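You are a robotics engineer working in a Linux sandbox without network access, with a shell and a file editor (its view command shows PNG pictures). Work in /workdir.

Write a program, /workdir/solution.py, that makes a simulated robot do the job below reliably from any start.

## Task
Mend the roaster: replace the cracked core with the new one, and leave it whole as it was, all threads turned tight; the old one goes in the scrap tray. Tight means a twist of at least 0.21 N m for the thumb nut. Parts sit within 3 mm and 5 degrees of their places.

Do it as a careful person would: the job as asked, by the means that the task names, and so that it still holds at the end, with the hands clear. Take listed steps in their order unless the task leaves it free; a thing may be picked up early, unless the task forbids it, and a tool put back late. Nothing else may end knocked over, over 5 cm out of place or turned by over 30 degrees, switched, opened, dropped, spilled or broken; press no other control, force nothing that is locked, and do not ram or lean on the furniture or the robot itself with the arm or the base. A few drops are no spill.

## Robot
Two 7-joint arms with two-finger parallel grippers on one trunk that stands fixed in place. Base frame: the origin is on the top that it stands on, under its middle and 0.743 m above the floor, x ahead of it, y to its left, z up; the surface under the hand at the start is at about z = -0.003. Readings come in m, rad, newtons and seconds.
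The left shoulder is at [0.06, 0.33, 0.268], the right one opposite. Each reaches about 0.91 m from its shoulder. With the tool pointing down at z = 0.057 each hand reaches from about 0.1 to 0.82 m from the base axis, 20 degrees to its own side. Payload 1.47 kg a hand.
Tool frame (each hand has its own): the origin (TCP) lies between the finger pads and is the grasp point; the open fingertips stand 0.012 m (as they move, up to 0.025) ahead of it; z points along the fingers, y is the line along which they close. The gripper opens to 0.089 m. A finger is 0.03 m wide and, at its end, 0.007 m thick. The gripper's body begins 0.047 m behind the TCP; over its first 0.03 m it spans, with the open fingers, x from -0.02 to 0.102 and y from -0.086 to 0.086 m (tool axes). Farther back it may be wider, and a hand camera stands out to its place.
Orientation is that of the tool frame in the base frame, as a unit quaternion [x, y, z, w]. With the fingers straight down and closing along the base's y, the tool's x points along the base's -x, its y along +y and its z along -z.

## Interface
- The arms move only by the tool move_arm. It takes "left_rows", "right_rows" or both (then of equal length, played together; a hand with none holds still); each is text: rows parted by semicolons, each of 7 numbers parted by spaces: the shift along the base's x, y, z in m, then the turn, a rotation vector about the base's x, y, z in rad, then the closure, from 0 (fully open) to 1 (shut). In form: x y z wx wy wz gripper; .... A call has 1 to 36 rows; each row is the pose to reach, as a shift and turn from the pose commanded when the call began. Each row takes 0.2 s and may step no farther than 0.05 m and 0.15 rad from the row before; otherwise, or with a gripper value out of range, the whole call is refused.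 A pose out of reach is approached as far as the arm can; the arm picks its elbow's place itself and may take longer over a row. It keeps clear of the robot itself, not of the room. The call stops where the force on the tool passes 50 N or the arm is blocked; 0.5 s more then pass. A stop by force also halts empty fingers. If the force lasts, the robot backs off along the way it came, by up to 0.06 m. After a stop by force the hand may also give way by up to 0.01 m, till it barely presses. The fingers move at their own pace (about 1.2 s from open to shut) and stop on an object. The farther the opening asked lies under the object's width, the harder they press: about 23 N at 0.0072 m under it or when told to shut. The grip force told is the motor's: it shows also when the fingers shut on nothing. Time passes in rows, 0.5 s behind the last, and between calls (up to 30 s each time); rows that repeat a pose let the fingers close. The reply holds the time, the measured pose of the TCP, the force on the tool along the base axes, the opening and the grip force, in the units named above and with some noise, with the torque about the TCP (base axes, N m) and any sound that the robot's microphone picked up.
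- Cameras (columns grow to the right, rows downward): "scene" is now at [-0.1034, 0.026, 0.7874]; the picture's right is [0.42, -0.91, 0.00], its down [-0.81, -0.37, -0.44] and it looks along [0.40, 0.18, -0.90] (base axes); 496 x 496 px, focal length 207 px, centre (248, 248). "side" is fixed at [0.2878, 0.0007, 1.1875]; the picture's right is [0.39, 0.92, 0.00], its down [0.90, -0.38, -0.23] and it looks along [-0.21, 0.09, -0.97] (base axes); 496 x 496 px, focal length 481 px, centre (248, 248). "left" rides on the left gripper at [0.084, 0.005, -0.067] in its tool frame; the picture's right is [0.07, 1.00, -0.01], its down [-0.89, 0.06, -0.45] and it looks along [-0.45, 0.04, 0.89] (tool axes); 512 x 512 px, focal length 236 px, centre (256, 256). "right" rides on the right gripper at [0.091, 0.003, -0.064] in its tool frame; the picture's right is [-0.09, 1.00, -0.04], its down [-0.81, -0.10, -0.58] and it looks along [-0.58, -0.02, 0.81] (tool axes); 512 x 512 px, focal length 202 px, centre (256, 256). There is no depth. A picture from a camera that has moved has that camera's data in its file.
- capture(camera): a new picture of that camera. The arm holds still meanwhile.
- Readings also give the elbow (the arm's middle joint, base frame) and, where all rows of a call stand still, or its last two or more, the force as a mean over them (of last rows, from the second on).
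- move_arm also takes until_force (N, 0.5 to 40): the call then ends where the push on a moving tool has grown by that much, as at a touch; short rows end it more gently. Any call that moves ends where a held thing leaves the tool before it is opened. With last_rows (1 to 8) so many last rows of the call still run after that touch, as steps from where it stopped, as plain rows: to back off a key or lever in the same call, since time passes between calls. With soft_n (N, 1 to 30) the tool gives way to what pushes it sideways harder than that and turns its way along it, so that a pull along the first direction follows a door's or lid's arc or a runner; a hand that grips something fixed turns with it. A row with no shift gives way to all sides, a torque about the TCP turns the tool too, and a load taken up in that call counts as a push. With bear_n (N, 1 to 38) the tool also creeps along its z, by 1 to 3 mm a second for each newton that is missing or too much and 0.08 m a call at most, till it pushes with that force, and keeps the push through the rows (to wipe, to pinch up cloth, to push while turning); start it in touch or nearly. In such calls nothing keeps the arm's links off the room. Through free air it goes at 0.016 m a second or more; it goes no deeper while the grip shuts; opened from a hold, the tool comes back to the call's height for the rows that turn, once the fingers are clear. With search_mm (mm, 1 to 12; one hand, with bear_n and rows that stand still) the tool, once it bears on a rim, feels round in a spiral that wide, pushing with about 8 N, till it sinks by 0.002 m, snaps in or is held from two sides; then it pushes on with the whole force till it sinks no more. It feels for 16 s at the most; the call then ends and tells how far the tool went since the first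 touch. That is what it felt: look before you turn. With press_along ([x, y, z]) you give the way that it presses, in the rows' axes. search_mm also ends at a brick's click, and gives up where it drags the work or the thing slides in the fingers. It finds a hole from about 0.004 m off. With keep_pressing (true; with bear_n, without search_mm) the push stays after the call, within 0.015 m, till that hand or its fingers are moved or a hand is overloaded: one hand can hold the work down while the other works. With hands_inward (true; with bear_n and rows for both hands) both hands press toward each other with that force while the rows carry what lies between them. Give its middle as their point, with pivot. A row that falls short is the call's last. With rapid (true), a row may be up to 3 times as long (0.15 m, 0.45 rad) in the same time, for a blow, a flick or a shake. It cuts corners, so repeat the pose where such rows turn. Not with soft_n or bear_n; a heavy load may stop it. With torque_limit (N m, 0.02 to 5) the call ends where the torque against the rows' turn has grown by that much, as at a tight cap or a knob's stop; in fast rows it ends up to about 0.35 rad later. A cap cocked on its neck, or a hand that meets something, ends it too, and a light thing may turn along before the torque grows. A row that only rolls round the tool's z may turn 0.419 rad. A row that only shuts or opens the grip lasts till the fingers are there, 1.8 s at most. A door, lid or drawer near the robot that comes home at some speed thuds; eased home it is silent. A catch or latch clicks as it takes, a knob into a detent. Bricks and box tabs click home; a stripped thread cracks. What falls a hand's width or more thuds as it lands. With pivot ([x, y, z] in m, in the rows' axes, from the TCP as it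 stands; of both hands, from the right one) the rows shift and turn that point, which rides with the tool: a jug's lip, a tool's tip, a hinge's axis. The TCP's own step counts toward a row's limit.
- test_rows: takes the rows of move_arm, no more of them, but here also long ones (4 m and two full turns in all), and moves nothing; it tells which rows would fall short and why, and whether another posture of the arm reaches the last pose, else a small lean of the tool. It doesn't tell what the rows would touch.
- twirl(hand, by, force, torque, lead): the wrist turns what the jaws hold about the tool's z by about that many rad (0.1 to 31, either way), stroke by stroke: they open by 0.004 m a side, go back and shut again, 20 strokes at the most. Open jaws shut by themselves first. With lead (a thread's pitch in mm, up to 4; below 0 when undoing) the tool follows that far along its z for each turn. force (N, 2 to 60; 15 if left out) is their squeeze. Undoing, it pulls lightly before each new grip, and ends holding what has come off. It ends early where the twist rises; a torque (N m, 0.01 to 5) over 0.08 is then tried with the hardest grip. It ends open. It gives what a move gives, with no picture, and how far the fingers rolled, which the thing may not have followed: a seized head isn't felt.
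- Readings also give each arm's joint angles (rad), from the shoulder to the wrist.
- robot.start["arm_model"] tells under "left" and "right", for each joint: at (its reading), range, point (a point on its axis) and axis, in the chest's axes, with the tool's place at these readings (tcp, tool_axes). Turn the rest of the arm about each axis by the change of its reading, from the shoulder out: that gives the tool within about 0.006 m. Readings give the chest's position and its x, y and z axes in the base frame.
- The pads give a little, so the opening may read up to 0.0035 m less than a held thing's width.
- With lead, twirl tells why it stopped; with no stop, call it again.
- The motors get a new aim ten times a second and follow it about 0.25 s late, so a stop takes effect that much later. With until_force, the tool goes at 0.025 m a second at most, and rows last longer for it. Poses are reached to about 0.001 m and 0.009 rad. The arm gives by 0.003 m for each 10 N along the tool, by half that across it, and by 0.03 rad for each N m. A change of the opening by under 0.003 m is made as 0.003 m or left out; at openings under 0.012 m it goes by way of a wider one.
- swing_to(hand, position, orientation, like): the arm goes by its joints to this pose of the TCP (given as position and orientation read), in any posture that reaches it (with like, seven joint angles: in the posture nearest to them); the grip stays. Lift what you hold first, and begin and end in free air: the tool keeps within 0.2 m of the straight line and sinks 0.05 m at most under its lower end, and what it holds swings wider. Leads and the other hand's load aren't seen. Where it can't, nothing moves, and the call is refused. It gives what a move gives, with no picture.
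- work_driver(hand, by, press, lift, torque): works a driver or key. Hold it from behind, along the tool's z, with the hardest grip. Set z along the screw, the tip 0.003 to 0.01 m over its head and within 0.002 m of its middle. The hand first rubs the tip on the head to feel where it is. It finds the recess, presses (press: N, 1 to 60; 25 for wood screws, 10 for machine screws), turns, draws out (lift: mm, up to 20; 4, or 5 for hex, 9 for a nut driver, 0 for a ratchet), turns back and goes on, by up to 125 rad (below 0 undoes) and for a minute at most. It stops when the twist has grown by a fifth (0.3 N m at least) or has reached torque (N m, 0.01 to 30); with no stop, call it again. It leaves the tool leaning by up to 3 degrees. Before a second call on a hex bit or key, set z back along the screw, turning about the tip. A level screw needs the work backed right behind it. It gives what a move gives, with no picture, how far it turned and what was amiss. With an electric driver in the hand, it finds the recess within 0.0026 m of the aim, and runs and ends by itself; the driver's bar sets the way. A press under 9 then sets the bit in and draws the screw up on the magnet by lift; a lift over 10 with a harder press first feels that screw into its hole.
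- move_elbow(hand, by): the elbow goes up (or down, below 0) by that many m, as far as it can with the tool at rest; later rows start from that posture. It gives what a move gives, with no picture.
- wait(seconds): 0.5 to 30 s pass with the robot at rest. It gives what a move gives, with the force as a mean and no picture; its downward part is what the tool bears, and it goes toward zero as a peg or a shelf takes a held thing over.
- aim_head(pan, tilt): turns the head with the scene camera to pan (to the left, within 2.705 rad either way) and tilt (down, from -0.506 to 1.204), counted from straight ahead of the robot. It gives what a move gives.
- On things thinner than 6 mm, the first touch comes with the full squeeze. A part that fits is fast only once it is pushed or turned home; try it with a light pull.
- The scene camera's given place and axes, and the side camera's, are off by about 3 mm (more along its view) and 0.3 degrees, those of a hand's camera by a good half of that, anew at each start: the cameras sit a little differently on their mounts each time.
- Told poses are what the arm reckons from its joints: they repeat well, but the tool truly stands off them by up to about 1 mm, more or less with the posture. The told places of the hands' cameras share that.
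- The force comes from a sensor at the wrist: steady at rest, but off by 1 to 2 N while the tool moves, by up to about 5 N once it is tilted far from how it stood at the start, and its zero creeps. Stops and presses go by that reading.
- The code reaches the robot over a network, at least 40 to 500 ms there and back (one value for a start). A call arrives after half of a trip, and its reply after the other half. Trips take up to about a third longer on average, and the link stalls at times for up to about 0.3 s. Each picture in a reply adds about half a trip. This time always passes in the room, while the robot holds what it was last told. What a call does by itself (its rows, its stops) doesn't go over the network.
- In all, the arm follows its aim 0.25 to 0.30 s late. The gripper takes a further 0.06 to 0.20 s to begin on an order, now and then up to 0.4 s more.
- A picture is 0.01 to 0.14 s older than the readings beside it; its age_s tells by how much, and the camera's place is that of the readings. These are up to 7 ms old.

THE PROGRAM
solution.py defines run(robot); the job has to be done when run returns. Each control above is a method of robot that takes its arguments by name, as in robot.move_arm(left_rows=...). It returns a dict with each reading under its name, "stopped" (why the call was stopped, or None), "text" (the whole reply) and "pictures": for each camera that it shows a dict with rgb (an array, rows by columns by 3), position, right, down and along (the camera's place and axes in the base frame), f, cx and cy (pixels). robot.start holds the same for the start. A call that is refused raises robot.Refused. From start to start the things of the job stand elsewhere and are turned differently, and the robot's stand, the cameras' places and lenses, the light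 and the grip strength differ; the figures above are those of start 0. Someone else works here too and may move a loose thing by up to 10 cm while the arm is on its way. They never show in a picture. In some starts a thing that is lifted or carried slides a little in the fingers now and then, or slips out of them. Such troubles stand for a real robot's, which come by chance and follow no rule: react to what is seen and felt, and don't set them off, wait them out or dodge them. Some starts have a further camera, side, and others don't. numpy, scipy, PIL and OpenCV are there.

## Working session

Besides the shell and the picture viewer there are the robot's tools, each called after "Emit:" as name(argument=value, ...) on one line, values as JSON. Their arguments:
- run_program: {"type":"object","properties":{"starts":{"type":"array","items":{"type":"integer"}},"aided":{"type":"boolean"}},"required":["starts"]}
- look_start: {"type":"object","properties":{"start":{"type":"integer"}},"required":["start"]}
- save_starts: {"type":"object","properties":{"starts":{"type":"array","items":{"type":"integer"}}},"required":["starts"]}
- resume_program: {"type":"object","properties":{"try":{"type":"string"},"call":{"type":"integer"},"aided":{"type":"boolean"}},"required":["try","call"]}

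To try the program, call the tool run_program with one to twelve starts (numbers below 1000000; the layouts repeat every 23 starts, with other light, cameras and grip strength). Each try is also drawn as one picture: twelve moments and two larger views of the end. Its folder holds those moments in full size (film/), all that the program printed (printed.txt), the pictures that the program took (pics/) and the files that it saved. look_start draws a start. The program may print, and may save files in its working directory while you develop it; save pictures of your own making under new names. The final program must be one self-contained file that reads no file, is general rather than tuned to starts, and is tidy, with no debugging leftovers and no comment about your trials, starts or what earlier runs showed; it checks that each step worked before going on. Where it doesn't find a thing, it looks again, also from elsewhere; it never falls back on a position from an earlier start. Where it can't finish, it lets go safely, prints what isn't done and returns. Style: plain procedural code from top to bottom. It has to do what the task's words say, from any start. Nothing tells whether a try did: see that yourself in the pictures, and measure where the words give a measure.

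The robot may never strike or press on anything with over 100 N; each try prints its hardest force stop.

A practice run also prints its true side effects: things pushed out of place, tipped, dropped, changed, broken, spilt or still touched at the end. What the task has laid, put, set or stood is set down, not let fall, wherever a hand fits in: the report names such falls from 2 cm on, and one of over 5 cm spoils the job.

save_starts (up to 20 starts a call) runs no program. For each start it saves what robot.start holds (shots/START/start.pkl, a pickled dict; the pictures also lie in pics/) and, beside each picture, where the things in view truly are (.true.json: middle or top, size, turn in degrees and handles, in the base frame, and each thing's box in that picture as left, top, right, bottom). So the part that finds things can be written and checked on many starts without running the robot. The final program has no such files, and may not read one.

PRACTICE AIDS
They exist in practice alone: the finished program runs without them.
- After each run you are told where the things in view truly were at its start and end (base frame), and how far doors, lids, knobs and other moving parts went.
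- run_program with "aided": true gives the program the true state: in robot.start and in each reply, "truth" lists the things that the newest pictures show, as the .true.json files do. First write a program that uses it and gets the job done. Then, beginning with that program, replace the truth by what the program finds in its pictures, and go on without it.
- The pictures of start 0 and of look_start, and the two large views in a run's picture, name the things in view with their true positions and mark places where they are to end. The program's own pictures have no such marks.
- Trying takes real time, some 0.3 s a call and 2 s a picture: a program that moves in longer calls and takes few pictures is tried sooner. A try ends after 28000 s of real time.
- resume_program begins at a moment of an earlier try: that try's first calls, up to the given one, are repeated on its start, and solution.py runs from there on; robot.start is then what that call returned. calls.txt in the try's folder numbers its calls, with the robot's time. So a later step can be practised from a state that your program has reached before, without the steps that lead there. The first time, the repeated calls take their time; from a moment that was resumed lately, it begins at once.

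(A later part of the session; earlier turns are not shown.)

```bash
cd /workdir && cat src/60_handling.py src/80_job.py
```

```text
# ---------------------------------------------------------------- handling

FACET = np.pi / 6
# The ways to take a part, best first: the hand's lean, where along the fingertips
# the part is held and, on a thread, the stroke in facets.
NUT_STYLES = [(0.0, 0.0, 10), (0.0, 0.0, 8), (0.0, 0.0, 6), (0.0, 0.0, 4), (0.22, 0.003, 4),
              (0.32, -0.001, 4), (0.3, 0.003, 2), (0.42, 0.001, 2), (0.48, 0.0, 1)]
PLAIN_STYLES = [(0.0, 0.0, 0), (0.25, 0.005, 0), (0.45, 0.009, 0), (0.45, 0.0, 0)]
# The same for a nut that lies close by something.
CORNER_STYLES = [(0.0, -0.01), (0.25, -0.01), (0.0, 0.01), (0.4, -0.007)]
# Where a part is tried round its seat, in units of its play.
FEELING_ROUND = [(0, 0), (1, 0), (-1, 0), (0.5, 0.9), (-0.5, -0.9), (-0.5, 0.9), (0.5, -0.9),
                 (2, 0), (-2, 0)]


def has_fallen_over(name):
    return THINGS[name]["where"] == "loose" and is_round([name]) and tilt_of(name) > 0.55


def nominal_hold(name, lean=0.0, along=0.0, end=0.0):
    """A part's pose in the tool's frame when it is taken with a lean, from one end."""
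    kind, tool = kind_of(name), pointing_down(end, lean)
    aside, above = STATE["scale"] * np.array(kind["grip"])
    tips = np.array([along, 0.0, tip_reach(STATE["scale"] * kind["width"])])
    spot = UP * (above + (0.013 - along) * np.sin(lean)) - aside * heading(end)
    return tips - spot @ tool, tool.T


def rescue_hold(name, lean, turn=0.0, along=0.0):
    """The same for a part that lies anyhow, with the hand's lean counted from the vertical."""
    above, width, depth = STATE["scale"] * np.array(fallen_kind_of(name)["rescue"])
    place, axes = pose_of(name)
    tool = pointing_down(bearing(axes[:, 1]) + np.pi / 2 + turn, lean)
    spot = place + (0.65 if along else 1.0) * above * axes[:, 2]
    dip = 0.012 * abs(np.sin(lean)) - along * np.sin(lean)
    depth = min(depth, (spot[2] - bottom_of(name) - 0.002 - dip) / np.cos(lean))
    return [along, 0.0, tip_reach(width) - depth] + (place - spot) @ tool, tool.T @ axes


def styles_for(name, places):
    """The ways to hold a part at some places, best first: for each its holds and its stroke."""
    ends = [0.0] if is_round([name]) and tilt_of(name) < 0.1 else [0.0, np.pi]
    if has_fallen_over(name):
        styles = [([rescue_hold(name, lean)], 0.0) for lean in (0.42, 0.22, 0.0, -0.3)]
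    else:
        usual = NUT_STYLES if "nut" in name and "seated" in places else PLAIN_STYLES
        styles = [([nominal_hold(name, lean, along, end) for end in ends], facets * FACET)
                  for lean, along, facets in usual]
    if "nut" in name and places == ["loose"]:
        styles += [([rescue_hold(name, lean, turn, along) for turn in YAWS[::2]], 0.0)
                   for lean, along in CORNER_STYLES]
    return styles


def jaws_for(name):
    """How wide a part is where it is taken, and how wide the fingers come."""
    kind = fallen_kind_of(name)
    if THINGS[name]["where"] in ARMS:
        width = ARMS[THINGS[name]["where"]]["width"]
    else:
        width = STATE["scale"] * (kind["rescue"][1] if has_fallen_over(name) else kind["width"])
    return width, kind["opening"] if width < kind["opening"] else FULL_GAP


def hold_of(name):
    return THINGS[name]["place"], THINGS[name]["axes"]


def hold_on_edge(name, lean):
    """A hold that stands a slanting part on its lowest point, with the hand at a lean."""
    (place, axes), tool = hold_of(name), pointing_down(0.0, lean)
    hull = place + STATE["scale"] * hull_of(name) @ axes.T
    return hull[(hull @ tool[2]).argmin()], tool.T


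def hand_pose(hold, place, axes):
    """The tool's pose that has a held part at a place."""
    tool = axes @ hold[1].T
    return place - tool @ hold[0], tool


def parking_scores(name, hands, taken):
    """How well each cell suits a part: bare, clear of some blocks and within reach of the hands."""
    berth = kind_of(name)["berth"]
    room = np.minimum(depth_in(STATE["bare"]) + 0.015, STATE["clutter"])
    room = np.minimum(room, block_distances(grid_at(-0.4), taken).min(2))
    score = np.minimum(room - berth, 0.0) * 3 + np.minimum(room - berth, 0.03)
    score -= 0.1 * np.abs(apart(GRID.T, pose_of("base")[0]).T - 0.15 - berth)
    score -= 0.5 * np.maximum(0.16 - depth_in(inside(SHAPES["table"], -0.3)), 0)
    for hand in ARMS:
        reach = apart(GRID.T, ARMS[hand]["shoulder"]).T
        score -= np.maximum(0.18 - reach, 0) + (hand in hands) * np.maximum(np.abs(reach - 0.43) - 0.18, 0)
    return np.where(room < 0.6 * berth, -np.inf, score)


def parking_spots(name, hands):
    """Some places for a part, each with its drawback; they leave room for the larger parts still to come."""
    taken, seated = obstacles(("table", name)), parts_that_are("seated")
    for later in ("jacket", "yoke"):
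        if later in seated and "new core" not in seated and kind_of(later)["berth"] > kind_of(name)["berth"]:
            score = np.max([parking_scores(later, [hand], taken) for hand in ARMS], axis=0)
            taken.append(block(GRID.reshape(-1, 2)[score.argmax()], 0.0, 0.065))
    score, spots = parking_scores(name, hands, taken), []
    while len(spots) < 8 and score.max() > -np.inf:
        cell = np.unravel_index(score.argmax(), score.shape)
        spots.append((at_height(GRID[cell], STATE["table"]), -0.3 * score[cell]))
        score[apart(GRID.T, GRID[cell]).T < 0.07] = -np.inf
    return spots


def tray_spots():
    """The middle of the tray and places toward its sides, each with its drawback."""
    _, _, yaw, *half_size = SHAPES["tray"][0][:5]
    spare = np.clip(np.subtract(half_size, TRAY_MARGIN), 0.0, 0.035)
    shifts = [about(UP * yaw) @ [*spare * [x, y], 0.0] for x in (0, 1, -1) for y in (0, 1, -1)]
    return [(STATE["tray"] + shift, 0.5 * np.linalg.norm(shift)) for shift in shifts]


def is_handy(hand, name, spot):
    """Whether a hand could take a part from a place on the table."""
    hold = nominal_hold(name)
    ways = [[hand_pose(hold, spot, axes)] for axes in about(np.outer(YAWS, UP))]
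    return bool(best_plan(hand, ways, hand_balls(hand, kind_of(name)["opening"]), ["table", name], tries=100))


def choices_at(hand, name, where):
    """The poses open to a part at a place, with their drawbacks; and what the fingers may touch."""
    turns = about(np.outer(YAWS, UP))
    if where == "seated":
        spots, skip = [(seat_of(name), 0.0)], parts_that_are("seated")
        if name == "yoke":
            turns = [pose_of(name if name in skip else "base")[1]]
        elif "nut" in name:
            turns = about(np.outer(np.linspace(-np.pi, np.pi, 48, endpoint=False), UP))
        elif "core" in name:
            clear_of_rods = np.add.outer([0, np.pi], [-0.8, -0.5, -0.25, 0.25, 0.5, 0.8])
            turns = about(np.outer(clear_of_rods, UP)) @ pose_of("base")[1]
    elif where == "loose":
        spots, skip = [(pose_of(name)[0], 0.0)], ["table", name]
        skip += [b for b in obstacles() if b[-1] < bottom_of(name) + 0.004
                 or block_distances(middle_of(name), [b]) < 0]
        if tilt_of(name) > 3.0:
            turns = turns @ pose_of(name)[1]
        elif not is_round([name]) or tilt_of(name) > 0.1:
            turns = [pose_of(name)[1]]
    elif where == "tray":
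        spots, skip = tray_spots(), ["table", "tray"]
    else:
        spots = parking_spots(name, [hand] if where == "aside" else list(ARMS))
        turns, skip = turns[::2], ["table", name]
        if where == "midway":
            spots = [(spot, cost + 0.05 * (not is_handy(OTHER[hand], name, spot))) for spot, cost in spots]
    return [(spot, axes, cost) for spot, cost in spots for axes in turns
            if 0.12 < apart(spot, ARMS[hand]["shoulder"]) < 0.8], skip


def plan_at(hand, name, hold, where, stroke=0.0):
    """A plan to take a part where it is, or to put it: seated, in the tray, aside or midway."""
    (choices, skip), rise = choices_at(hand, name, where), 0.09
    if where == "seated":
        rise = max(0.05, on_part("base", UP * 0.205)[2] - seat_of(name)[2])
    stages = [(rise, 0.0), (0.0, 0.0)]
    if stroke and where == "seated":
        stages += [(0.0, stroke * share) for share in (0.25, 0.5, 0.75, 1.0)] + [(rise, stroke)]
    ways = [[hand_pose(hold, spot + UP * height, about(UP * turn) @ axes) for height, turn in stages]
            for spot, axes, _ in choices]
    if ways and ways[0][0][1][2, 2] > -0.85:
        ways = [[(way[0][0], pointing_down(bearing(way[0][1][:, 0])))] + way for way in ways]
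    costs = np.array([choice[2] for choice in choices])
    outfit = hand_balls(hand, jaws_for(name)[1])
    if where in ("aside", "midway") and name == "yoke":
        outfit = np.vstack([outfit, load_balls(name, hold)])
    plan = ways and best_plan(hand, ways, outfit, skip, costs, tries=min(400 + 8 * len(ways), 800))
    if not plan:
        return None
    spot, axes, _ = choices[plan["index"]]
    return {**plan, "hold": hold, "spot": spot, "axes": axes, "rise": rise, "stroke": stroke,
            "where": where}


def choose_hold(name, places, senses=(1, -1)):
    """A plan for the first of some places, with a hand and a hold that serve at all of them, or None.

    It is in the first style that has room, or else in the roomiest. The senses
    are those in which a nut turns at these places.
    """
    options = []
    for rank, (holds, stroke) in enumerate(styles_for(name, places)):
        for hand, hold in product(ARMS, holds):
            plans = list(takewhile(bool, (plan_at(hand, name, hold, where, sense * stroke)
                                          for where, sense in zip(places, senses))))
            if len(plans) == len(places):
                ease = min(min(plan["room"], ROOM_ENOUGH) - 0.005 * plan["failures"] for plan in plans)
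                merit = ease - 0.0004 * rank + 0.03 * sum(plan["score"] for plan in plans)
                options.append((merit, ease, plans[0]))
        if any(ease >= ROOM_ENOUGH for _, ease, _ in options):
            break
    return max(options, key=lambda option: option[0])[2] if options else None


def choose_grip(name, goal):
    """A plan to take a part so that it can go to its goal, or else midway between the arms."""
    here = THINGS[name]["where"]
    plan = tilt_of(name) < 0.1 and choose_hold(name, [here, goal])
    if plan:
        return plan, goal
    plan = choose_hold(name, [here])
    if not plan:
        raise Setback(f"no hand can get at the {name}")
    return plan, "midway"


def reach_for(name, plan):
    """Put the open fingers round a part; False where it has turned out to be elsewhere."""
    hand, kind, views = plan["hand"], kind_of(name), []
    ARMS[hand]["width"], opening = jaws_for(name)
    if abs(ARMS[hand]["gap"] - opening) > 0.003:
        move(hand, gap=opening)
    if not travel(plan):
        raise Setback(f"the {hand} arm finds no clear route to the {name}")
    over = STATE["scale"] * (kind["solids"][-1][-1] - kind["grip"][1]) + 0.014
    over += 0.025 * has_fallen_over(name)
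    for _ in range(2):
        views.append(look(hand))
        if not recheck_part(name, views):
            return False
        place, axes = pose_of(name)
        if is_round([name]):
            axes = about(np.cross(plan["axes"][:, 2], axes[:, 2])) @ plan["axes"]
            set_pose(name, place, axes)
        if np.linalg.norm(turn_between(plan["axes"], axes)) > 0.2:
            return False
        move(hand, *hand_pose(plan["hold"], place + UP * over, axes))
    depth = hand_pose(plan["hold"], place, axes)[0][2]
    if lower(hand, ARMS[hand]["position"][2] - depth, 0.004):
        if ARMS[hand]["position"][2] > depth + 0.004:
            raise Setback(f"the fingers met something above the {name}")
        rise(hand, 0.001)
    return True


def close_on(name, hand):
    arm = ARMS[hand]
    arm["idle force"], arm["idle moment"] = arm["force"], arm["moment"]
    move(hand, gap=0.0)
    if "nut" in name and has_fallen_over(name):
        arm["width"] = np.clip(arm["gap"], 0.014, arm["width"])
    if not grips(hand):
        raise Setback(f"the fingers did not close on the {name}")


def pick(name, goal):
    """Take a part up, if it is still where it was seen, and note where the hand can bring it."""
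    plan, errand = choose_grip(name, goal)
    hand = plan["hand"]
    if not reach_for(name, plan):
        return
    close_on(name, hand)
    gently = kind_of(name)["entry"] + 0.004 if plan["where"] == "seated" else 0.006
    if plan["where"] == "seated" and plan["stroke"]:
        unscrew(name, plan)
    set_pose(name, *pose_of(name), hand)
    THINGS[name]["place"][1] = 0.0
    ARMS[hand].update(errand=errand, stroke=-plan["stroke"], hold=plan["hold"])
    start = ARMS[hand]["aim"]
    if rise(hand, gently, 0.003, until_force=9.0)["stopped"]:
        move(hand, start, step=0.003, until_force=12.0)
        let_go(name, plan["where"])
        raise Setback(f"the {name} is caught")
    rise(hand, plan["rise"] - gently)


def let_go(name, where):
    hand, opening = THINGS[name]["where"], jaws_for(name)[1]
    set_pose(name, *pose_of(name), where)
    move(hand, gap=opening)
    rise(hand, 0.05 if "nut" in name and where == "seated" else 0.065)


def set_down(name, plan):
    """Stand a held part on the table or in the tray; True where it is then seen there."""
    hand, spot = plan["hand"], plan["spot"]
    view = look(hand)
    if not recheck_neighbours(spot, view):
        return False
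    if plan["where"] == "tray":
        if not spot_tray(view):
            seek("scrap tray", lambda views: any(map(spot_tray, views)), nearness(spot))
            return False
        if apart(STATE["tray"], spot) > 0.02 and not on_map(inside(SHAPES["tray"], -0.006 - TRAY_MARGIN), spot[None]):
            return False
    known = recheck_hold(name, view)
    hold = plan["hold"] if "on edge" in plan else hold_of(name)
    if np.linalg.norm(turn_between(hold[1], plan["hold"][1])) > 0.1:
        return False
    position, tool = hand_pose(hold, spot, plan["axes"])
    move(hand, at_height(position, ARMS[hand]["aim"][2]), tool)
    touched = (lower(hand, ARMS[hand]["position"][2] - position[2] - 0.005, 0.005)
               or lower(hand, 0.012 if known else 0.04))
    if not touched or ARMS[hand]["position"][2] > position[2] + 0.02:
        STATE["bare"] &= apart(GRID.T, spot).T > 0.04
        raise Setback(f"the {name} did not come down where it should")
    set_pose(name, at_height(pose_of(name)[0], spot[2]), plan["axes"])
    let_go(name, "loose")
    if len(plan["way"]) > 2:
        move(hand, *plan["way"][0])
    if len(plan["way"]) > 2 or "on edge" in plan:
        lose(name)
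        return False
    return recheck_part(name, [look(hand)])


def insert(name, plan, proud):
    """Line a held part up with its seat and lower it in, feeling round where it rests on a rim."""
    hand, kind = plan["hand"], kind_of(name)
    views, entry = [], STATE["scale"] * kind["entry"]

    def line_up(offset=0.0):
        place = at_height(seat_of(name) + offset, pose_of(name)[0][2])
        axes = plan["axes"] if is_round([name]) else pose_of("base")[1]
        move(hand, *hand_pose(hold_of(name), place, axes))

    def check_hold():
        views.append(look(hand))
        if not (recheck_hold(name, views[-1]) and holds_well(name)):
            raise Setback(f"the {name} has slid in the fingers")

    for next_height in (entry + 0.022, entry + 0.004):
        check_hold()
        if not recheck_roaster(views):
            withdraw(hand)
            return False
        support = [PARTS[name][2]]
        fit(support, views, level_spread(support, 0.0007, 0.01), least=0.6)
        line_up()
        if lower(hand, height_of(name) - next_height, 0.005):
            raise Setback(f"the {name} met something above its seat")
    for x, y in FEELING_ROUND:
        line_up(plan["axes"] @ [x, y, 0] * kind["play"])
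        touched = lower(hand, height_of(name) + 0.004)
        if touched and height_of(name) >= proud:
            check_hold()
        if touched and height_of(name) < proud:
            return True
        rise(hand, 0.003)
    raise Setback(f"the {name} does not go into its seat")


def holds_well(name):
    """Whether a part still sits in the fingers much as it was taken."""
    (place, axes), taken = hold_of(name), ARMS[THINGS[name]["where"]]["hold"]
    if "nut" in name and abs(place[0] - taken[0][0]) > 0.0015:
        return False
    return np.linalg.norm(turn_between(axes, taken[1])) < 0.1


def sits_right(name, views, proud=0.0):
    """Whether pictures show a part in its seat, or so much above it."""
    rest = [other for other in parts_that_are("seated") if other != name]
    fit(rest, views, level_spread(rest, 0.001, 0.01, 0.001))
    if fit([name], views, level_spread([name], 0.0015, 0.01, 0.002)) < 0.55:
        lose(name)
        return False
    miss = pose_of(name)[0] - seat_of(name)
    return np.linalg.norm(miss - UP * np.clip(miss[2], 0.0, proud)) < 0.003


def refit(name, plan):
    """Put a held part in its seat, and see that it is there."""
    hand = plan["hand"]
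    if not insert(name, plan, THREAD_START + 0.002 if plan["stroke"] else 0.002):
        return False
    place, axes = pose_of(name)
    set_pose(name, place, about(UP * bearing(axes[:, 0])))
    if plan["stroke"]:
        run_down(name, plan)
        set_pose(name, *pose_of(name), hand)
    let_go(name, "seated")
    if not sits_right(name, [look(hand)], 0.003 if plan["stroke"] else 0.0):
        raise Setback(f"the {name} does not sit right")
    return True


def deliver(name, goal):
    """Take a held part where its hand can bring it; True where it is then at its goal."""
    hand = THINGS[name]["where"]
    arm = ARMS[hand]
    plan = (plan_at(hand, name, hold_of(name), arm["errand"], arm["stroke"])
            or plan_at(hand, name, hold_of(name), "midway"))
    axis = hold_of(name)[1][:, 2]
    for lean in sorted((-1.05, -0.9, -0.75, 0.0),
                       key=lambda lean: 0.1 * abs(lean) - pointing_down(0.0, lean)[2] @ axis):
        if plan is None:
            plan = plan_at(hand, name, hold_on_edge(name, lean), "midway")
            plan = plan and {**plan, "on edge": True}
    if plan is None:
        raise Setback(f"there is no place to put the {name}")
    if not travel(plan):
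        raise Setback(f"the {hand} arm finds no clear route with the {name}")
    done = refit(name, plan) if plan["where"] == "seated" else set_down(name, plan)
    return done and goal in (plan["where"], "aside")


def withdraw(hand):
    """Bring a hand up clear of everything, open unless it carries a part."""
    arm, turn = ARMS[hand], 0.0
    for attempt in range(8):
        for name in parts_that_are(hand):
            if not grips(hand):
                lose(name)
        try:
            if not parts_that_are(hand) and arm["closure"] > 0.9:
                move(hand, gap=arm["gap"] + 0.014)
            centres, radii = arm_balls(hand)
            if (block_distances(centres[0], obstacles(["walls"])).min(1) - radii)[BODY:].min() > 0.015:
                return
            if turn:
                move(hand, tool=about(UP * turn) @ arm["aimed tool"], torque_limit=0.2)
            rise(hand, 0.03, 0.005, until_force=9.0)
            turn = 0.0
        except Setback as setback:
            print(f"While drawing back, {setback}.")
            turn = 0.2 * (-1) ** attempt * ("short" in str(setback))


# ----------------------------------------------------------------- the job

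# One nut alone would tip the yoke, so they are brought home by turns.
STEPS = [("first nut", "aside"), ("second nut", "aside"), ("lid", "aside"), ("yoke", "aside"),
         ("jacket", "aside"), ("cracked core", "tray"), ("new core", "seated"), ("jacket", "seated"),
         ("yoke", "seated"), ("lid", "seated"), ("first nut", "seated"), ("second nut", "seated"),
         ("second nut", "snug"), ("first nut", "tight"), ("second nut", "tight"), ("first nut", "tight")]
WORDS = {"aside": "take the {} off", "tray": "put the {} in the scrap tray",
         "seated": "fit the {}", "snug": "run the {} home", "tight": "tighten the {}"}


def begin(robot):
    """Take in what the robot tells about itself."""
    for store in (STATE, ARMS, THINGS, SHAPES):
        store.clear()
    STATE.update({"robot": robot, "table": -0.005, "scale": 1.02, "dice": np.random.default_rng(0),
                  "clutter": np.ones(GRID.shape[:2], np.float32), "last seen": {}, "threads": {},
                  "tight": set()})
    for hand in SIDE:
        model = robot.start["arm_model"][hand]
        ARMS[hand] = {"shoulder": np.add(robot.start["chest position"], model["point"][0]),
                      "range": np.transpose(model["range"]), "closure": 0.0, "errand": None,
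                      "mount": np.zeros(3), "mounts": [], "dead ends": []}
    take_in(robot.start)
    for hand, arm in ARMS.items():
        note_aim(hand, arm["position"], arm["tool"])
        arm["eye"] = (robot.start["pictures"][hand]["position"] - arm["position"]) @ arm["tool"]


def advance(name, goal):
    """Do the next thing that a part needs on the way to its goal; True once it is there."""
    if name not in THINGS:
        seek(name, lambda views: spot_part(name, views), nearness(STATE["last seen"][name]))
        return False
    where, place = THINGS[name]["where"], "seated" if goal in TWISTS else goal
    if where in ARMS:
        return deliver(name, place) and place == goal
    if where == "seated" and goal in TWISTS:
        return tighten(name, goal)
    pick(name, place)
    return False


def persist(attempt, *arguments):
    """Repeat an attempt until it tells of success, drawing back after each setback."""
    setbacks = 0
    for arm in ARMS.values():
        arm["dead ends"].clear()
    for _ in range(30):
        try:
            if attempt(*arguments):
                return True
        except Setback as setback:
            print(f"Setback: {setback}.")
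            setbacks += 4 if "nowhere" in str(setback) else 1
            give_up_plan()
            for hand, arm in ARMS.items():
                withdraw(hand)
                if arm["errand"] == "seated" and "route" not in str(setback):
                    arm["errand"] = "midway"
            if setbacks >= 8:
                break
    return False


def do_step(number):
    name, goal = STEPS[number]
    if name == "cracked core":
        set_pose(name, seat_of(name), np.eye(3), "seated")
    return persist(advance, name, goal)


def inspect(faults):
    """Look the finished work over, and note the parts that are not in their places."""
    faults.clear()
    views = look_over(on_part("base", UP * 0.17), 0.28)
    if not views:
        raise Setback("no hand gets over the roaster")
    if not recheck_roaster(views):
        return False
    faults += [name for name in ("yoke", "lid", "first nut", "second nut")
               if name not in THINGS or not sits_right(name, views)]
    views = look_over(STATE["tray"], 0.28)
    if not any(map(spot_tray, views)):
        raise Setback("the scrap tray cannot be made out")
    if not find(["cracked core"], views, places_round(STATE["tray"], 0.06, 0.003)):
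        faults.append("cracked core")
    return True


def stand_back(hand):
    """Set down what a hand still holds, and lift it well clear of the work."""
    for name in parts_that_are(hand):
        ARMS[hand]["errand"] = "aside"
        persist(advance, name, "aside")
    arm = ARMS[hand]
    way = [(arm["position"] + UP * height, arm["tool"]) for height in (0.0, 0.07)]
    if still_clear({"hand": hand, "way": way, "outfit": outfit_of(hand), "skip": (), "room": 0.01}):
        move(hand, *way[1])
    return True


def work(first_step=0):
    """Go through the steps; gives what is left undone."""
    for number in range(first_step, len(STEPS)):
        if not do_step(number):
            return [WORDS[goal].format(name) for name, goal in STEPS[number:]]
    faults = []
    if not persist(inspect, faults):
        return ["look the work over"]
    return [f"put the {name} in its place" for name in faults
            if not (name == "lid" and persist(advance, name, "seated"))]


def run(robot):
    begin(robot)
    undone = work() if persist(survey, robot) else ["all of it, since its things were not found"]
    for hand in ARMS:
        persist(stand_back, hand)
    print("Not done: " + "; ".join(undone) + "." if undone else "Done: the roaster is mended.")
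```

```bash
cd /workdir && cat src/70_nuts.py src/35_parts.py
```

```text
# -------------------------------------------------------------- thumb nuts

LEAD = 0.001 / (2 * np.pi)  # m for each rad
THREAD_START = 0.0066       # about how far above its seat a nut takes to the thread
EASING = 2 * FACET          # rad back from snug that let the yoke lie level
TWISTS = {"snug": (0.17, 0.17), "tight": (0.25, 0.33)}  # N m: the least that counts, and the aim


def turn_rows(name, plan, angle, shift):
    """Rows that carry the hand round a nut's axis."""
    arm, upright = ARMS[plan["hand"]], plan["hold"][1][2, 2] < -0.999
    count = int(abs(angle) / (0.41 if upright else 0.14)) + 1
    spoke = (arm["position"] - pose_of(name)[0]) * (not upright)
    return [[*(about(UP * angle * share) @ spoke - spoke + shift * share),
             0.0, 0.0, angle * share, arm["closure"]] for share in np.arange(1, count + 1) / count]


def turn_nut(name, plan, angle, press=0.0, **options):
    """Turn a gripped nut along its thread; gives how far the hand went, and whether it was stopped."""
    hand = plan["hand"]
    before, rolled = bearing(ARMS[hand]["tool"][:, 0]), ARMS[hand]["joints"][6]
    reply = play(hand, turn_rows(name, plan, angle, UP * (LEAD * angle - press)), **options)
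    rolled = SIDE[hand] * (ARMS[hand]["joints"][6] - rolled)
    turned = rolled + wrapped(bearing(ARMS[hand]["tool"][:, 0]) - before - rolled)
    place, axes = pose_of(name)
    set_pose(name, place + UP * LEAD * turned, about(UP * turned) @ axes)
    return turned, bool(reply["stopped"])


def keep_posture(plan):
    """Bring the elbow back where it has wandered from its planned place, with the tool at rest."""
    hand = plan["hand"]
    arm = ARMS[hand]
    planned = solve_joints(hand, plan["sweep"][0], arm["aim"], arm["aimed tool"], 8)[0][0]
    elbows = chain(hand, [planned, arm["joints"]])[1][:, 4]
    if np.linalg.norm(elbows[0] - elbows[1]) > 0.025:
        change = planned - arm["joints"]
        nearer = arm["joints"] + change * min(1.0, 0.15 / np.abs(change).max())
        swing_along(hand, solve_joints(hand, nearer, arm["aim"], arm["aimed tool"], 4)[0])


def grip_anew(name, plan, turned):
    """Open, go back by what has been turned since the stroke's beginning, and shut again."""
    hand = plan["hand"]

    def miss():
        return hand_pose(plan["hold"], pose_of(name)[0], plan["axes"])[0] - ARMS[hand]["aim"]

    move(hand, gap=ARMS[hand]["gap"] + 0.009)
    play(hand, turn_rows(name, plan, -turned, miss() - turn_rows(name, plan, -turned, 0.0)[-1][:3]))
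    keep_posture(plan)
    set_pose(name, pose_of(name)[0], plan["axes"])
    view = look(hand)
    if (fit([name], [view], level_spread([name], 0.0006, rise=0.0003), least=0.75) < 0.75
            and fit([name], [view], level_spread([name], 0.002, rise=0.001), least=0.6) < 0.45):
        raise Setback(f"the {name} is no longer between the fingers")
    if np.linalg.norm(miss()) > 0.0006:
        move(hand, ARMS[hand]["aim"] + miss())
    close_on(name, hand)


def comes_away(hand):
    """Whether a gripped nut follows a light pull."""
    height = ARMS[hand]["position"][2]
    pull = height + 0.0025 - ARMS[hand]["aim"][2]
    rise(hand, pull, rest=2)
    if ARMS[hand]["force"][2] > -2.0 and ARMS[hand]["position"][2] > height + 0.0012:
        return True
    rise(hand, -0.0025)
    return False


def unscrew(name, plan):
    """Turn a gripped nut until it is off its thread, and note how far it turned while still on it."""
    hand, total = plan["hand"], 0.0
    for _ in range(int(90 / plan["stroke"])):
        turned, _ = turn_nut(name, plan, plan["stroke"])
        place, axes = pose_of(name)
        start = ARMS[hand]["position"]
        if height_of(name) > THREAD_START - 0.0016 and comes_away(hand):
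            set_pose(name, place + ARMS[hand]["position"] - start, axes)
            STATE["threads"].setdefault(name, total)
            return
        total += turned
        grip_anew(name, plan, turned)
    raise Setback(f"the {name} does not come off")


def start_thread(name, plan):
    """Press a nut on its rod and turn it until a light pull no longer lifts it; gives the turn."""
    hand, total = plan["hand"], 0.0
    height = pose_of(name)[0][2]
    for _ in range(int(-22 / plan["stroke"])):
        turned, _ = turn_nut(name, plan, plan["stroke"], 0.0007, torque_limit=0.2)
        total -= turned
        if total > 4 and comes_away(hand):
            lower(hand, 0.005)
            set_pose(name, at_height(pose_of(name)[0], height), pose_of(name)[1])
            total = 0.0
        grip_anew(name, plan, turned)
        if total > 4:
            return total
    raise Setback(f"the {name} does not take to its thread")


def run_down(name, plan):
    """Run a nut from the start of its thread to just above the yoke."""
    set_pose(name, *pose_of(name), "seated")
    left = np.clip(STATE["threads"][name] - 4, 28, 37) - start_thread(name, plan)
    stops = 0
    while left > 1 and stops < 3:
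        turned, stopped = turn_nut(name, plan, max(plan["stroke"], -left), torque_limit=0.2)
        left, stops = left + turned, (stops + 1) * stopped
        grip_anew(name, plan, turned)


def twist_on(name, hand):
    """The twist with which the fingers tighten a nut, about its own axis."""
    arm = ARMS[hand]
    lever = arm["position"] - pose_of(name)[0]
    return (arm["moment"] - arm["idle moment"] + np.cross(lever, arm["force"] - arm["idle force"]))[2]


def nip_up(name, plan, least, aim):
    """Turn a nut on in small steps, feeling the twist; gives the turn and whether the twist is enough."""
    turned, twists = 0.0, np.zeros(0)
    while turned > max(plan["stroke"], -1.1):
        turned += turn_nut(name, plan, -0.05)[0]
        twists = np.r_[twists, twist_on(name, plan["hand"])]
        if np.sum(twists >= aim) > 1 or len(twists) > 5 and twists.max() < 0.12:
            break
    return turned, np.sum(twists >= least) > 1


def ease_back(name, plan, turned):
    """Undo a snug nut a little, so that the yoke lies level again."""
    stroke = min(EASING, -plan["stroke"])
    plan = {**plan, "axes": about(-UP * stroke) @ plan["axes"]}
    turned += stroke
    for _ in range(round(EASING / stroke)):
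        grip_anew(name, plan, turned)
        turned = turn_nut(name, plan, stroke)[0]


def tighten(name, goal):
    """Turn a nut that is on its thread tight; or till it bears on the yoke, and a little back."""
    plan = choose_hold(name, ["seated"], [-1])
    if not plan:
        raise Setback(f"no hand can get at the {name}")
    hand, enough = plan["hand"], False
    if not reach_for(name, plan):
        return False
    close_on(name, hand)
    stiff = name in STATE["tight"]
    for _ in range(6 + int(-40 / plan["stroke"])):
        if stiff:
            (turned, enough), stiff = nip_up(name, plan, *TWISTS[goal]), False
        else:
            turned, stiff = turn_nut(name, plan, plan["stroke"], torque_limit=0.16)
            stiff = stiff or height_of(name) < -0.0005
        if enough:
            break
        grip_anew(name, plan, turned)
    if enough and goal == "snug":
        ease_back(name, plan, turned)
    set_pose(name, *pose_of(name), hand)
    let_go(name, "seated")
    if not (sits_right(name, [look(hand)]) and enough):
        raise Setback(f"the {name} does not come {goal} on the yoke")
    if goal == "tight":
        STATE["tight"].add(name)
    return True


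# ------------------------------------------------------------ part models

# Each kind of part is described at the nominal size, from the middle of its foot:
#   solids  blocks that it fills
#   edges   points, with their directions, on the edges that show in a picture
#   walls   upright round walls (radius, foot, top), whose outline shows as well
#   cues    pairs of points, with the way in which the first one's tone differs
#   balls   balls round it, for when it is carried
#   grip    how far from its axis and above its foot the fingertips go
#   width, opening   how wide it is there, and how wide the fingers come
#   entry, play      how far above its seat it begins to fit closely, and how closely
#   berth   the room that it wants round its axis on the table
#   bore    the radius of the hole that one can see through
BRIGHTER, REDDER, YELLOWER = (2.0, 0.0, 0.0), (0.0, 3.0, 0.0), (0.0, 0.0, -2.5)
ROD_X = 0.0728


def ring(radius, z, x=0.0, count=None):
    angles = np.linspace(0, 2 * np.pi, count or int(np.clip(radius * 2200, 14, 56)), endpoint=False)
    cos, sin, zero = np.cos(angles), np.sin(angles), np.zeros_like(angles)
    return np.c_[x + radius * cos, radius * sin, zero + z, -sin, cos, zero]


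def line(first, second, count):
    return np.c_[np.linspace(first, second, count), np.tile(np.subtract(second, first), (count, 1))]


def cue(first, second, tone):
    return np.c_[ring(*first, count=10)[:, :3], ring(*second, count=10)[:, :3], np.tile(tone, (10, 1))]


FINGER_EDGES = np.vstack([line([-0.011, 0.04435, 0.01036], [0.011, 0.04435, 0.01036], 10),
                          line([-0.01437, 0.04435, -0.018], [-0.01437, 0.04435, 0.006], 10),
                          line([0.016, 0.0468, 0.0092], [0.016, 0.0499, 0.0092], 8),
                          line([0.016, 0.05113, -0.005], [0.016, 0.05113, 0.006], 8)])
KINDS = {
    "base": dict(
        solids=[block([0, 0], 0.03, 0.0815, foot=0)],
        edges=[ring(0.0816, 0.03), ring(0.0515, 0.033), ring(0.021, 0.04)], walls=[],
        cues=[cue((0.098, 0.0), (0.072, 0.03), YELLOWER)]),
    "rod": dict(
        solids=[block([0, 0], 0.18, 0.003, foot=0)],
        edges=[ring(0.00205, 0.181, count=24)], walls=[(0.0027, 0.05, 0.175)], cues=[]),
    "core": dict(
        solids=[block([0, 0], 0.123, 0.029, foot=0)],
        edges=[ring(0.0291, 0.123), ring(0.0228, 0.1226), ring(0.0292, 0.001)],
        walls=[(0.0294, 0.005, 0.118)],
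        cues=[cue((0.026, 0.123), (0.016, 0.123), BRIGHTER)],
        balls=[[0, 0, z, 0.035] for z in (0.02, 0.06, 0.1)],
        grip=(0.0, 0.094), width=0.058, opening=FULL_GAP, entry=0.01, play=0.0014, berth=0.1),
    "jacket": dict(
        solids=[block([0, 0], 0.129, 0.0578, foot=0), block([0, 0], 0.161, 0.0283, foot=0)],
        edges=[ring(0.0284, 0.161), ring(0.0238, 0.1605), ring(0.058, 0.1285), ring(0.0594, 0.001)],
        walls=[(0.059, 0.005, 0.122)],
        cues=[cue((0.051, 0.13), (0.026, 0.161), REDDER)],
        balls=[[*point[:3], 0.028] for point in ring(0.04, 0.02, count=6)] + [[0, 0, 0.09, 0.068]],
        grip=(0.0, 0.135), width=0.0566, opening=FULL_GAP, entry=0.012, play=0.002, berth=0.13),
    "yoke": dict(
        solids=[block([0, 0], 0.0108, 0, 0.175, 0.0254, foot=0), block([0, 0], 0.0108, 0.0432, foot=0)],
        edges=[ring(0.0432, 0.0108)[np.r_[4:25, 32:53]], ring(0.032, 0.0108, count=24)]
        + [line([way * 0.046, y, 0.0108], [way * 0.084, y, 0.0108], 10)
           for way in (1, -1) for y in (0.0127, -0.0127)]
        + [line([x, -0.01, 0.0108], [x, 0.01, 0.0108], 8) for x in (0.0875, -0.0875)],
        walls=[],
        cues=[cue((0.053, 0.0108), (0.0375, 0.0108), BRIGHTER)],
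        balls=[[0, 0, 0.005, 0.044], [0.07, 0, 0.005, 0.022], [-0.07, 0, 0.005, 0.022]],
        grip=(0.061, 0.0015), width=0.0254, opening=0.044, entry=0.0212, play=0.0016, berth=0.11,
        bore=0.032),
    "nut": dict(
        solids=[block([0, 0], 0.0158, 0.0076, foot=0), block([0, 0], 0.0158, 0.0125, foot=0.0047)],
        edges=[ring(0.0125, 0.0158, count=36), ring(0.003, 0.0158, count=20)], walls=[],
        cues=[cue((0.008, 0.0158), (0.0, 0.0158), BRIGHTER), cue((0.008, 0.0158), (0.022, 0.0158), YELLOWER)],
        balls=[[0, 0, 0.008, 0.015]],
        grip=(0.0, 0.003), width=0.026, opening=0.038, entry=0.0104, play=0.001, berth=0.05),
    "lid": dict(
        solids=[block([0, 0], 0.01, 0.0309, foot=0), block([0, 0], 0.0325, 0.011, foot=0)],
        edges=[ring(0.0309, 0.01), ring(0.0109, 0.0325), ring(0.008, 0.036)], walls=[],
        cues=[cue((0.023, 0.012), (0.004, 0.036), BRIGHTER)],
        balls=[[0, 0, 0.015, 0.032]],
        grip=(0.0, 0.0222), width=0.022, opening=0.044, entry=0.0073, play=0.0012, berth=0.06),
}
# A round part that has fallen over shows other edges and walls, and it has:
#   rests   the ways it can lie: its tilt, and the height of the middle of its foot
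#   rescue  where it is taken: how far from its foot, how wide it is there, and how deep
FALLEN = {
    "core": dict(
        edges=[ring(radius, z) for radius in (0.0291, 0.0228) for z in (0.0, 0.123)],
        walls=[(0.0294, 0.003, 0.058), (0.0294, 0.065, 0.12)],
        rests=[(np.pi / 2, 0.0294)], rescue=(0.098, 0.058, 0.012)),
    "jacket": dict(
        edges=KINDS["jacket"]["edges"],
        walls=[(0.059, 0.005, 0.06), (0.059, 0.067, 0.122), (0.0284, 0.135, 0.158)],
        rests=[(np.pi / 2, 0.059)], rescue=(0.149, 0.0566, 0.008)),
    "nut": dict(
        edges=[ring(0.0125, 0.0158), ring(0.0125, 0.0047), ring(0.0076, 0.0047), ring(0.0076, 0.0, count=24),
               ring(0.0036, 0.0), ring(0.003, 0.0158)],
        walls=[(0.0127, 0.006, 0.015)],
        rests=[(0.73, 0.0051), (np.pi / 2, 0.0128), (np.pi, 0.0158)], rescue=(0.015, 0.026, 0.005)),
    "lid": dict(
        edges=[ring(0.0309, 0.0), ring(0.0309, 0.01)], walls=[],
        rests=[(2.27, 0.03), (np.pi, 0.036)], rescue=(0.005, 0.0618, 0.01)),
}
# The parts from the bottom up, each with its kind, its seat on the base and the part that locates it.
PARTS = {"base": ("base", [0, 0, 0], "base"),
         "first rod": ("rod", [ROD_X, 0, 0], "base"),
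         "second rod": ("rod", [-ROD_X, 0, 0], "base"),
         "cracked core": ("core", [0, 0, 0.03], "base"),
         "new core": ("core", [0, 0, 0.03], "base"),
         "jacket": ("jacket", [0, 0, 0.03], "base"),
         "yoke": ("yoke", [0, 0, 0.1598], "base"),
         "first nut": ("nut", [ROD_X, 0, 0.1706], "first rod"),
         "second nut": ("nut", [-ROD_X, 0, 0.1706], "second rod"),
         "lid": ("lid", [0, 0, 0.1837], "jacket")}


def kind_of(name):
    return KINDS[PARTS[name][0]]


def fallen_kind_of(name):
    return {"rests": [(0.0, 0.005)], **kind_of(name), **FALLEN.get(PARTS[name][0], {})}


def parts_that_are(where):
    return [name for name in PARTS if name in THINGS and THINGS[name]["where"] == where]


def pose_of(name, view=None):
    """Where a part's foot is, and its axes: now, or when a picture was taken."""
    thing = THINGS[name]
    if thing["where"] not in ARMS:
        return thing["place"], thing["axes"]
    arm = (ARMS if view is None else view["arms"])[thing["where"]]
    return arm["position"] + arm["tool"] @ thing["place"], arm["tool"] @ thing["axes"]


def on_part(name, points):
    """Points of a part's model in the base frame."""
    place, axes = pose_of(name)
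    return place + STATE["scale"] * np.asarray(points) @ axes.T


def middle_of(name):
    return on_part(name, UP * kind_of(name)["solids"][0][-1] / 2)


def tilt_of(name):
    return np.arccos(np.clip(pose_of(name)[1][2, 2], -1, 1))


def hull_of(name, margin=0.0):
    """Points all round a part's model."""
    return np.vstack([ring(half_width + radius + margin, height, end, 12)[:, :3]
                      for *_, half_length, half_width, radius, foot, top in kind_of(name)["solids"]
                      for height in (foot, top) for end in (half_length, -half_length)])


def bottom_of(name):
    return on_part(name, hull_of(name))[:, 2].min()


def seat_of(name):
    support = PARTS[name][2]
    return on_part(support, np.subtract(PARTS[name][1], PARTS[support][1]))


def height_of(name):
    """How far a part is above its seat."""
    return pose_of(name)[0][2] - seat_of(name)[2]


def set_pose(name, place, axes, where=None):
    """Note a part's pose, and where it is: seated, loose, or in one of the hands."""
    where, scale = where or THINGS[name]["where"], STATE["scale"]
    if axes[2, 2] > 0.995:
        yaw = bearing(axes[:, 0])
        blocks = [block(place, place[2] + top, radius, 2 * half_length, 2 * half_width, yaw)
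                  for *_, half_length, half_width, radius, _, top
                  in scale * np.array(kind_of(name)["solids"])]
    else:
        hull = place + scale * hull_of(name) @ axes.T
        middle, size, turn = cv2.minAreaRect(hull[:, :2].astype(np.float32))
        blocks = [block(middle, hull[:, 2].max(), 0.0, *size, np.radians(turn))]
    if where in ARMS:
        tool = ARMS[where]["tool"]
        place, axes = (place - ARMS[where]["position"]) @ tool, tool.T @ axes
    THINGS[name] = {"where": where, "place": place, "axes": axes, "blocks": blocks}


def lose(name):
    """Note that a part is no longer where it was."""
    STATE["last seen"][name] = pose_of(name)[0]
    del THINGS[name]
```

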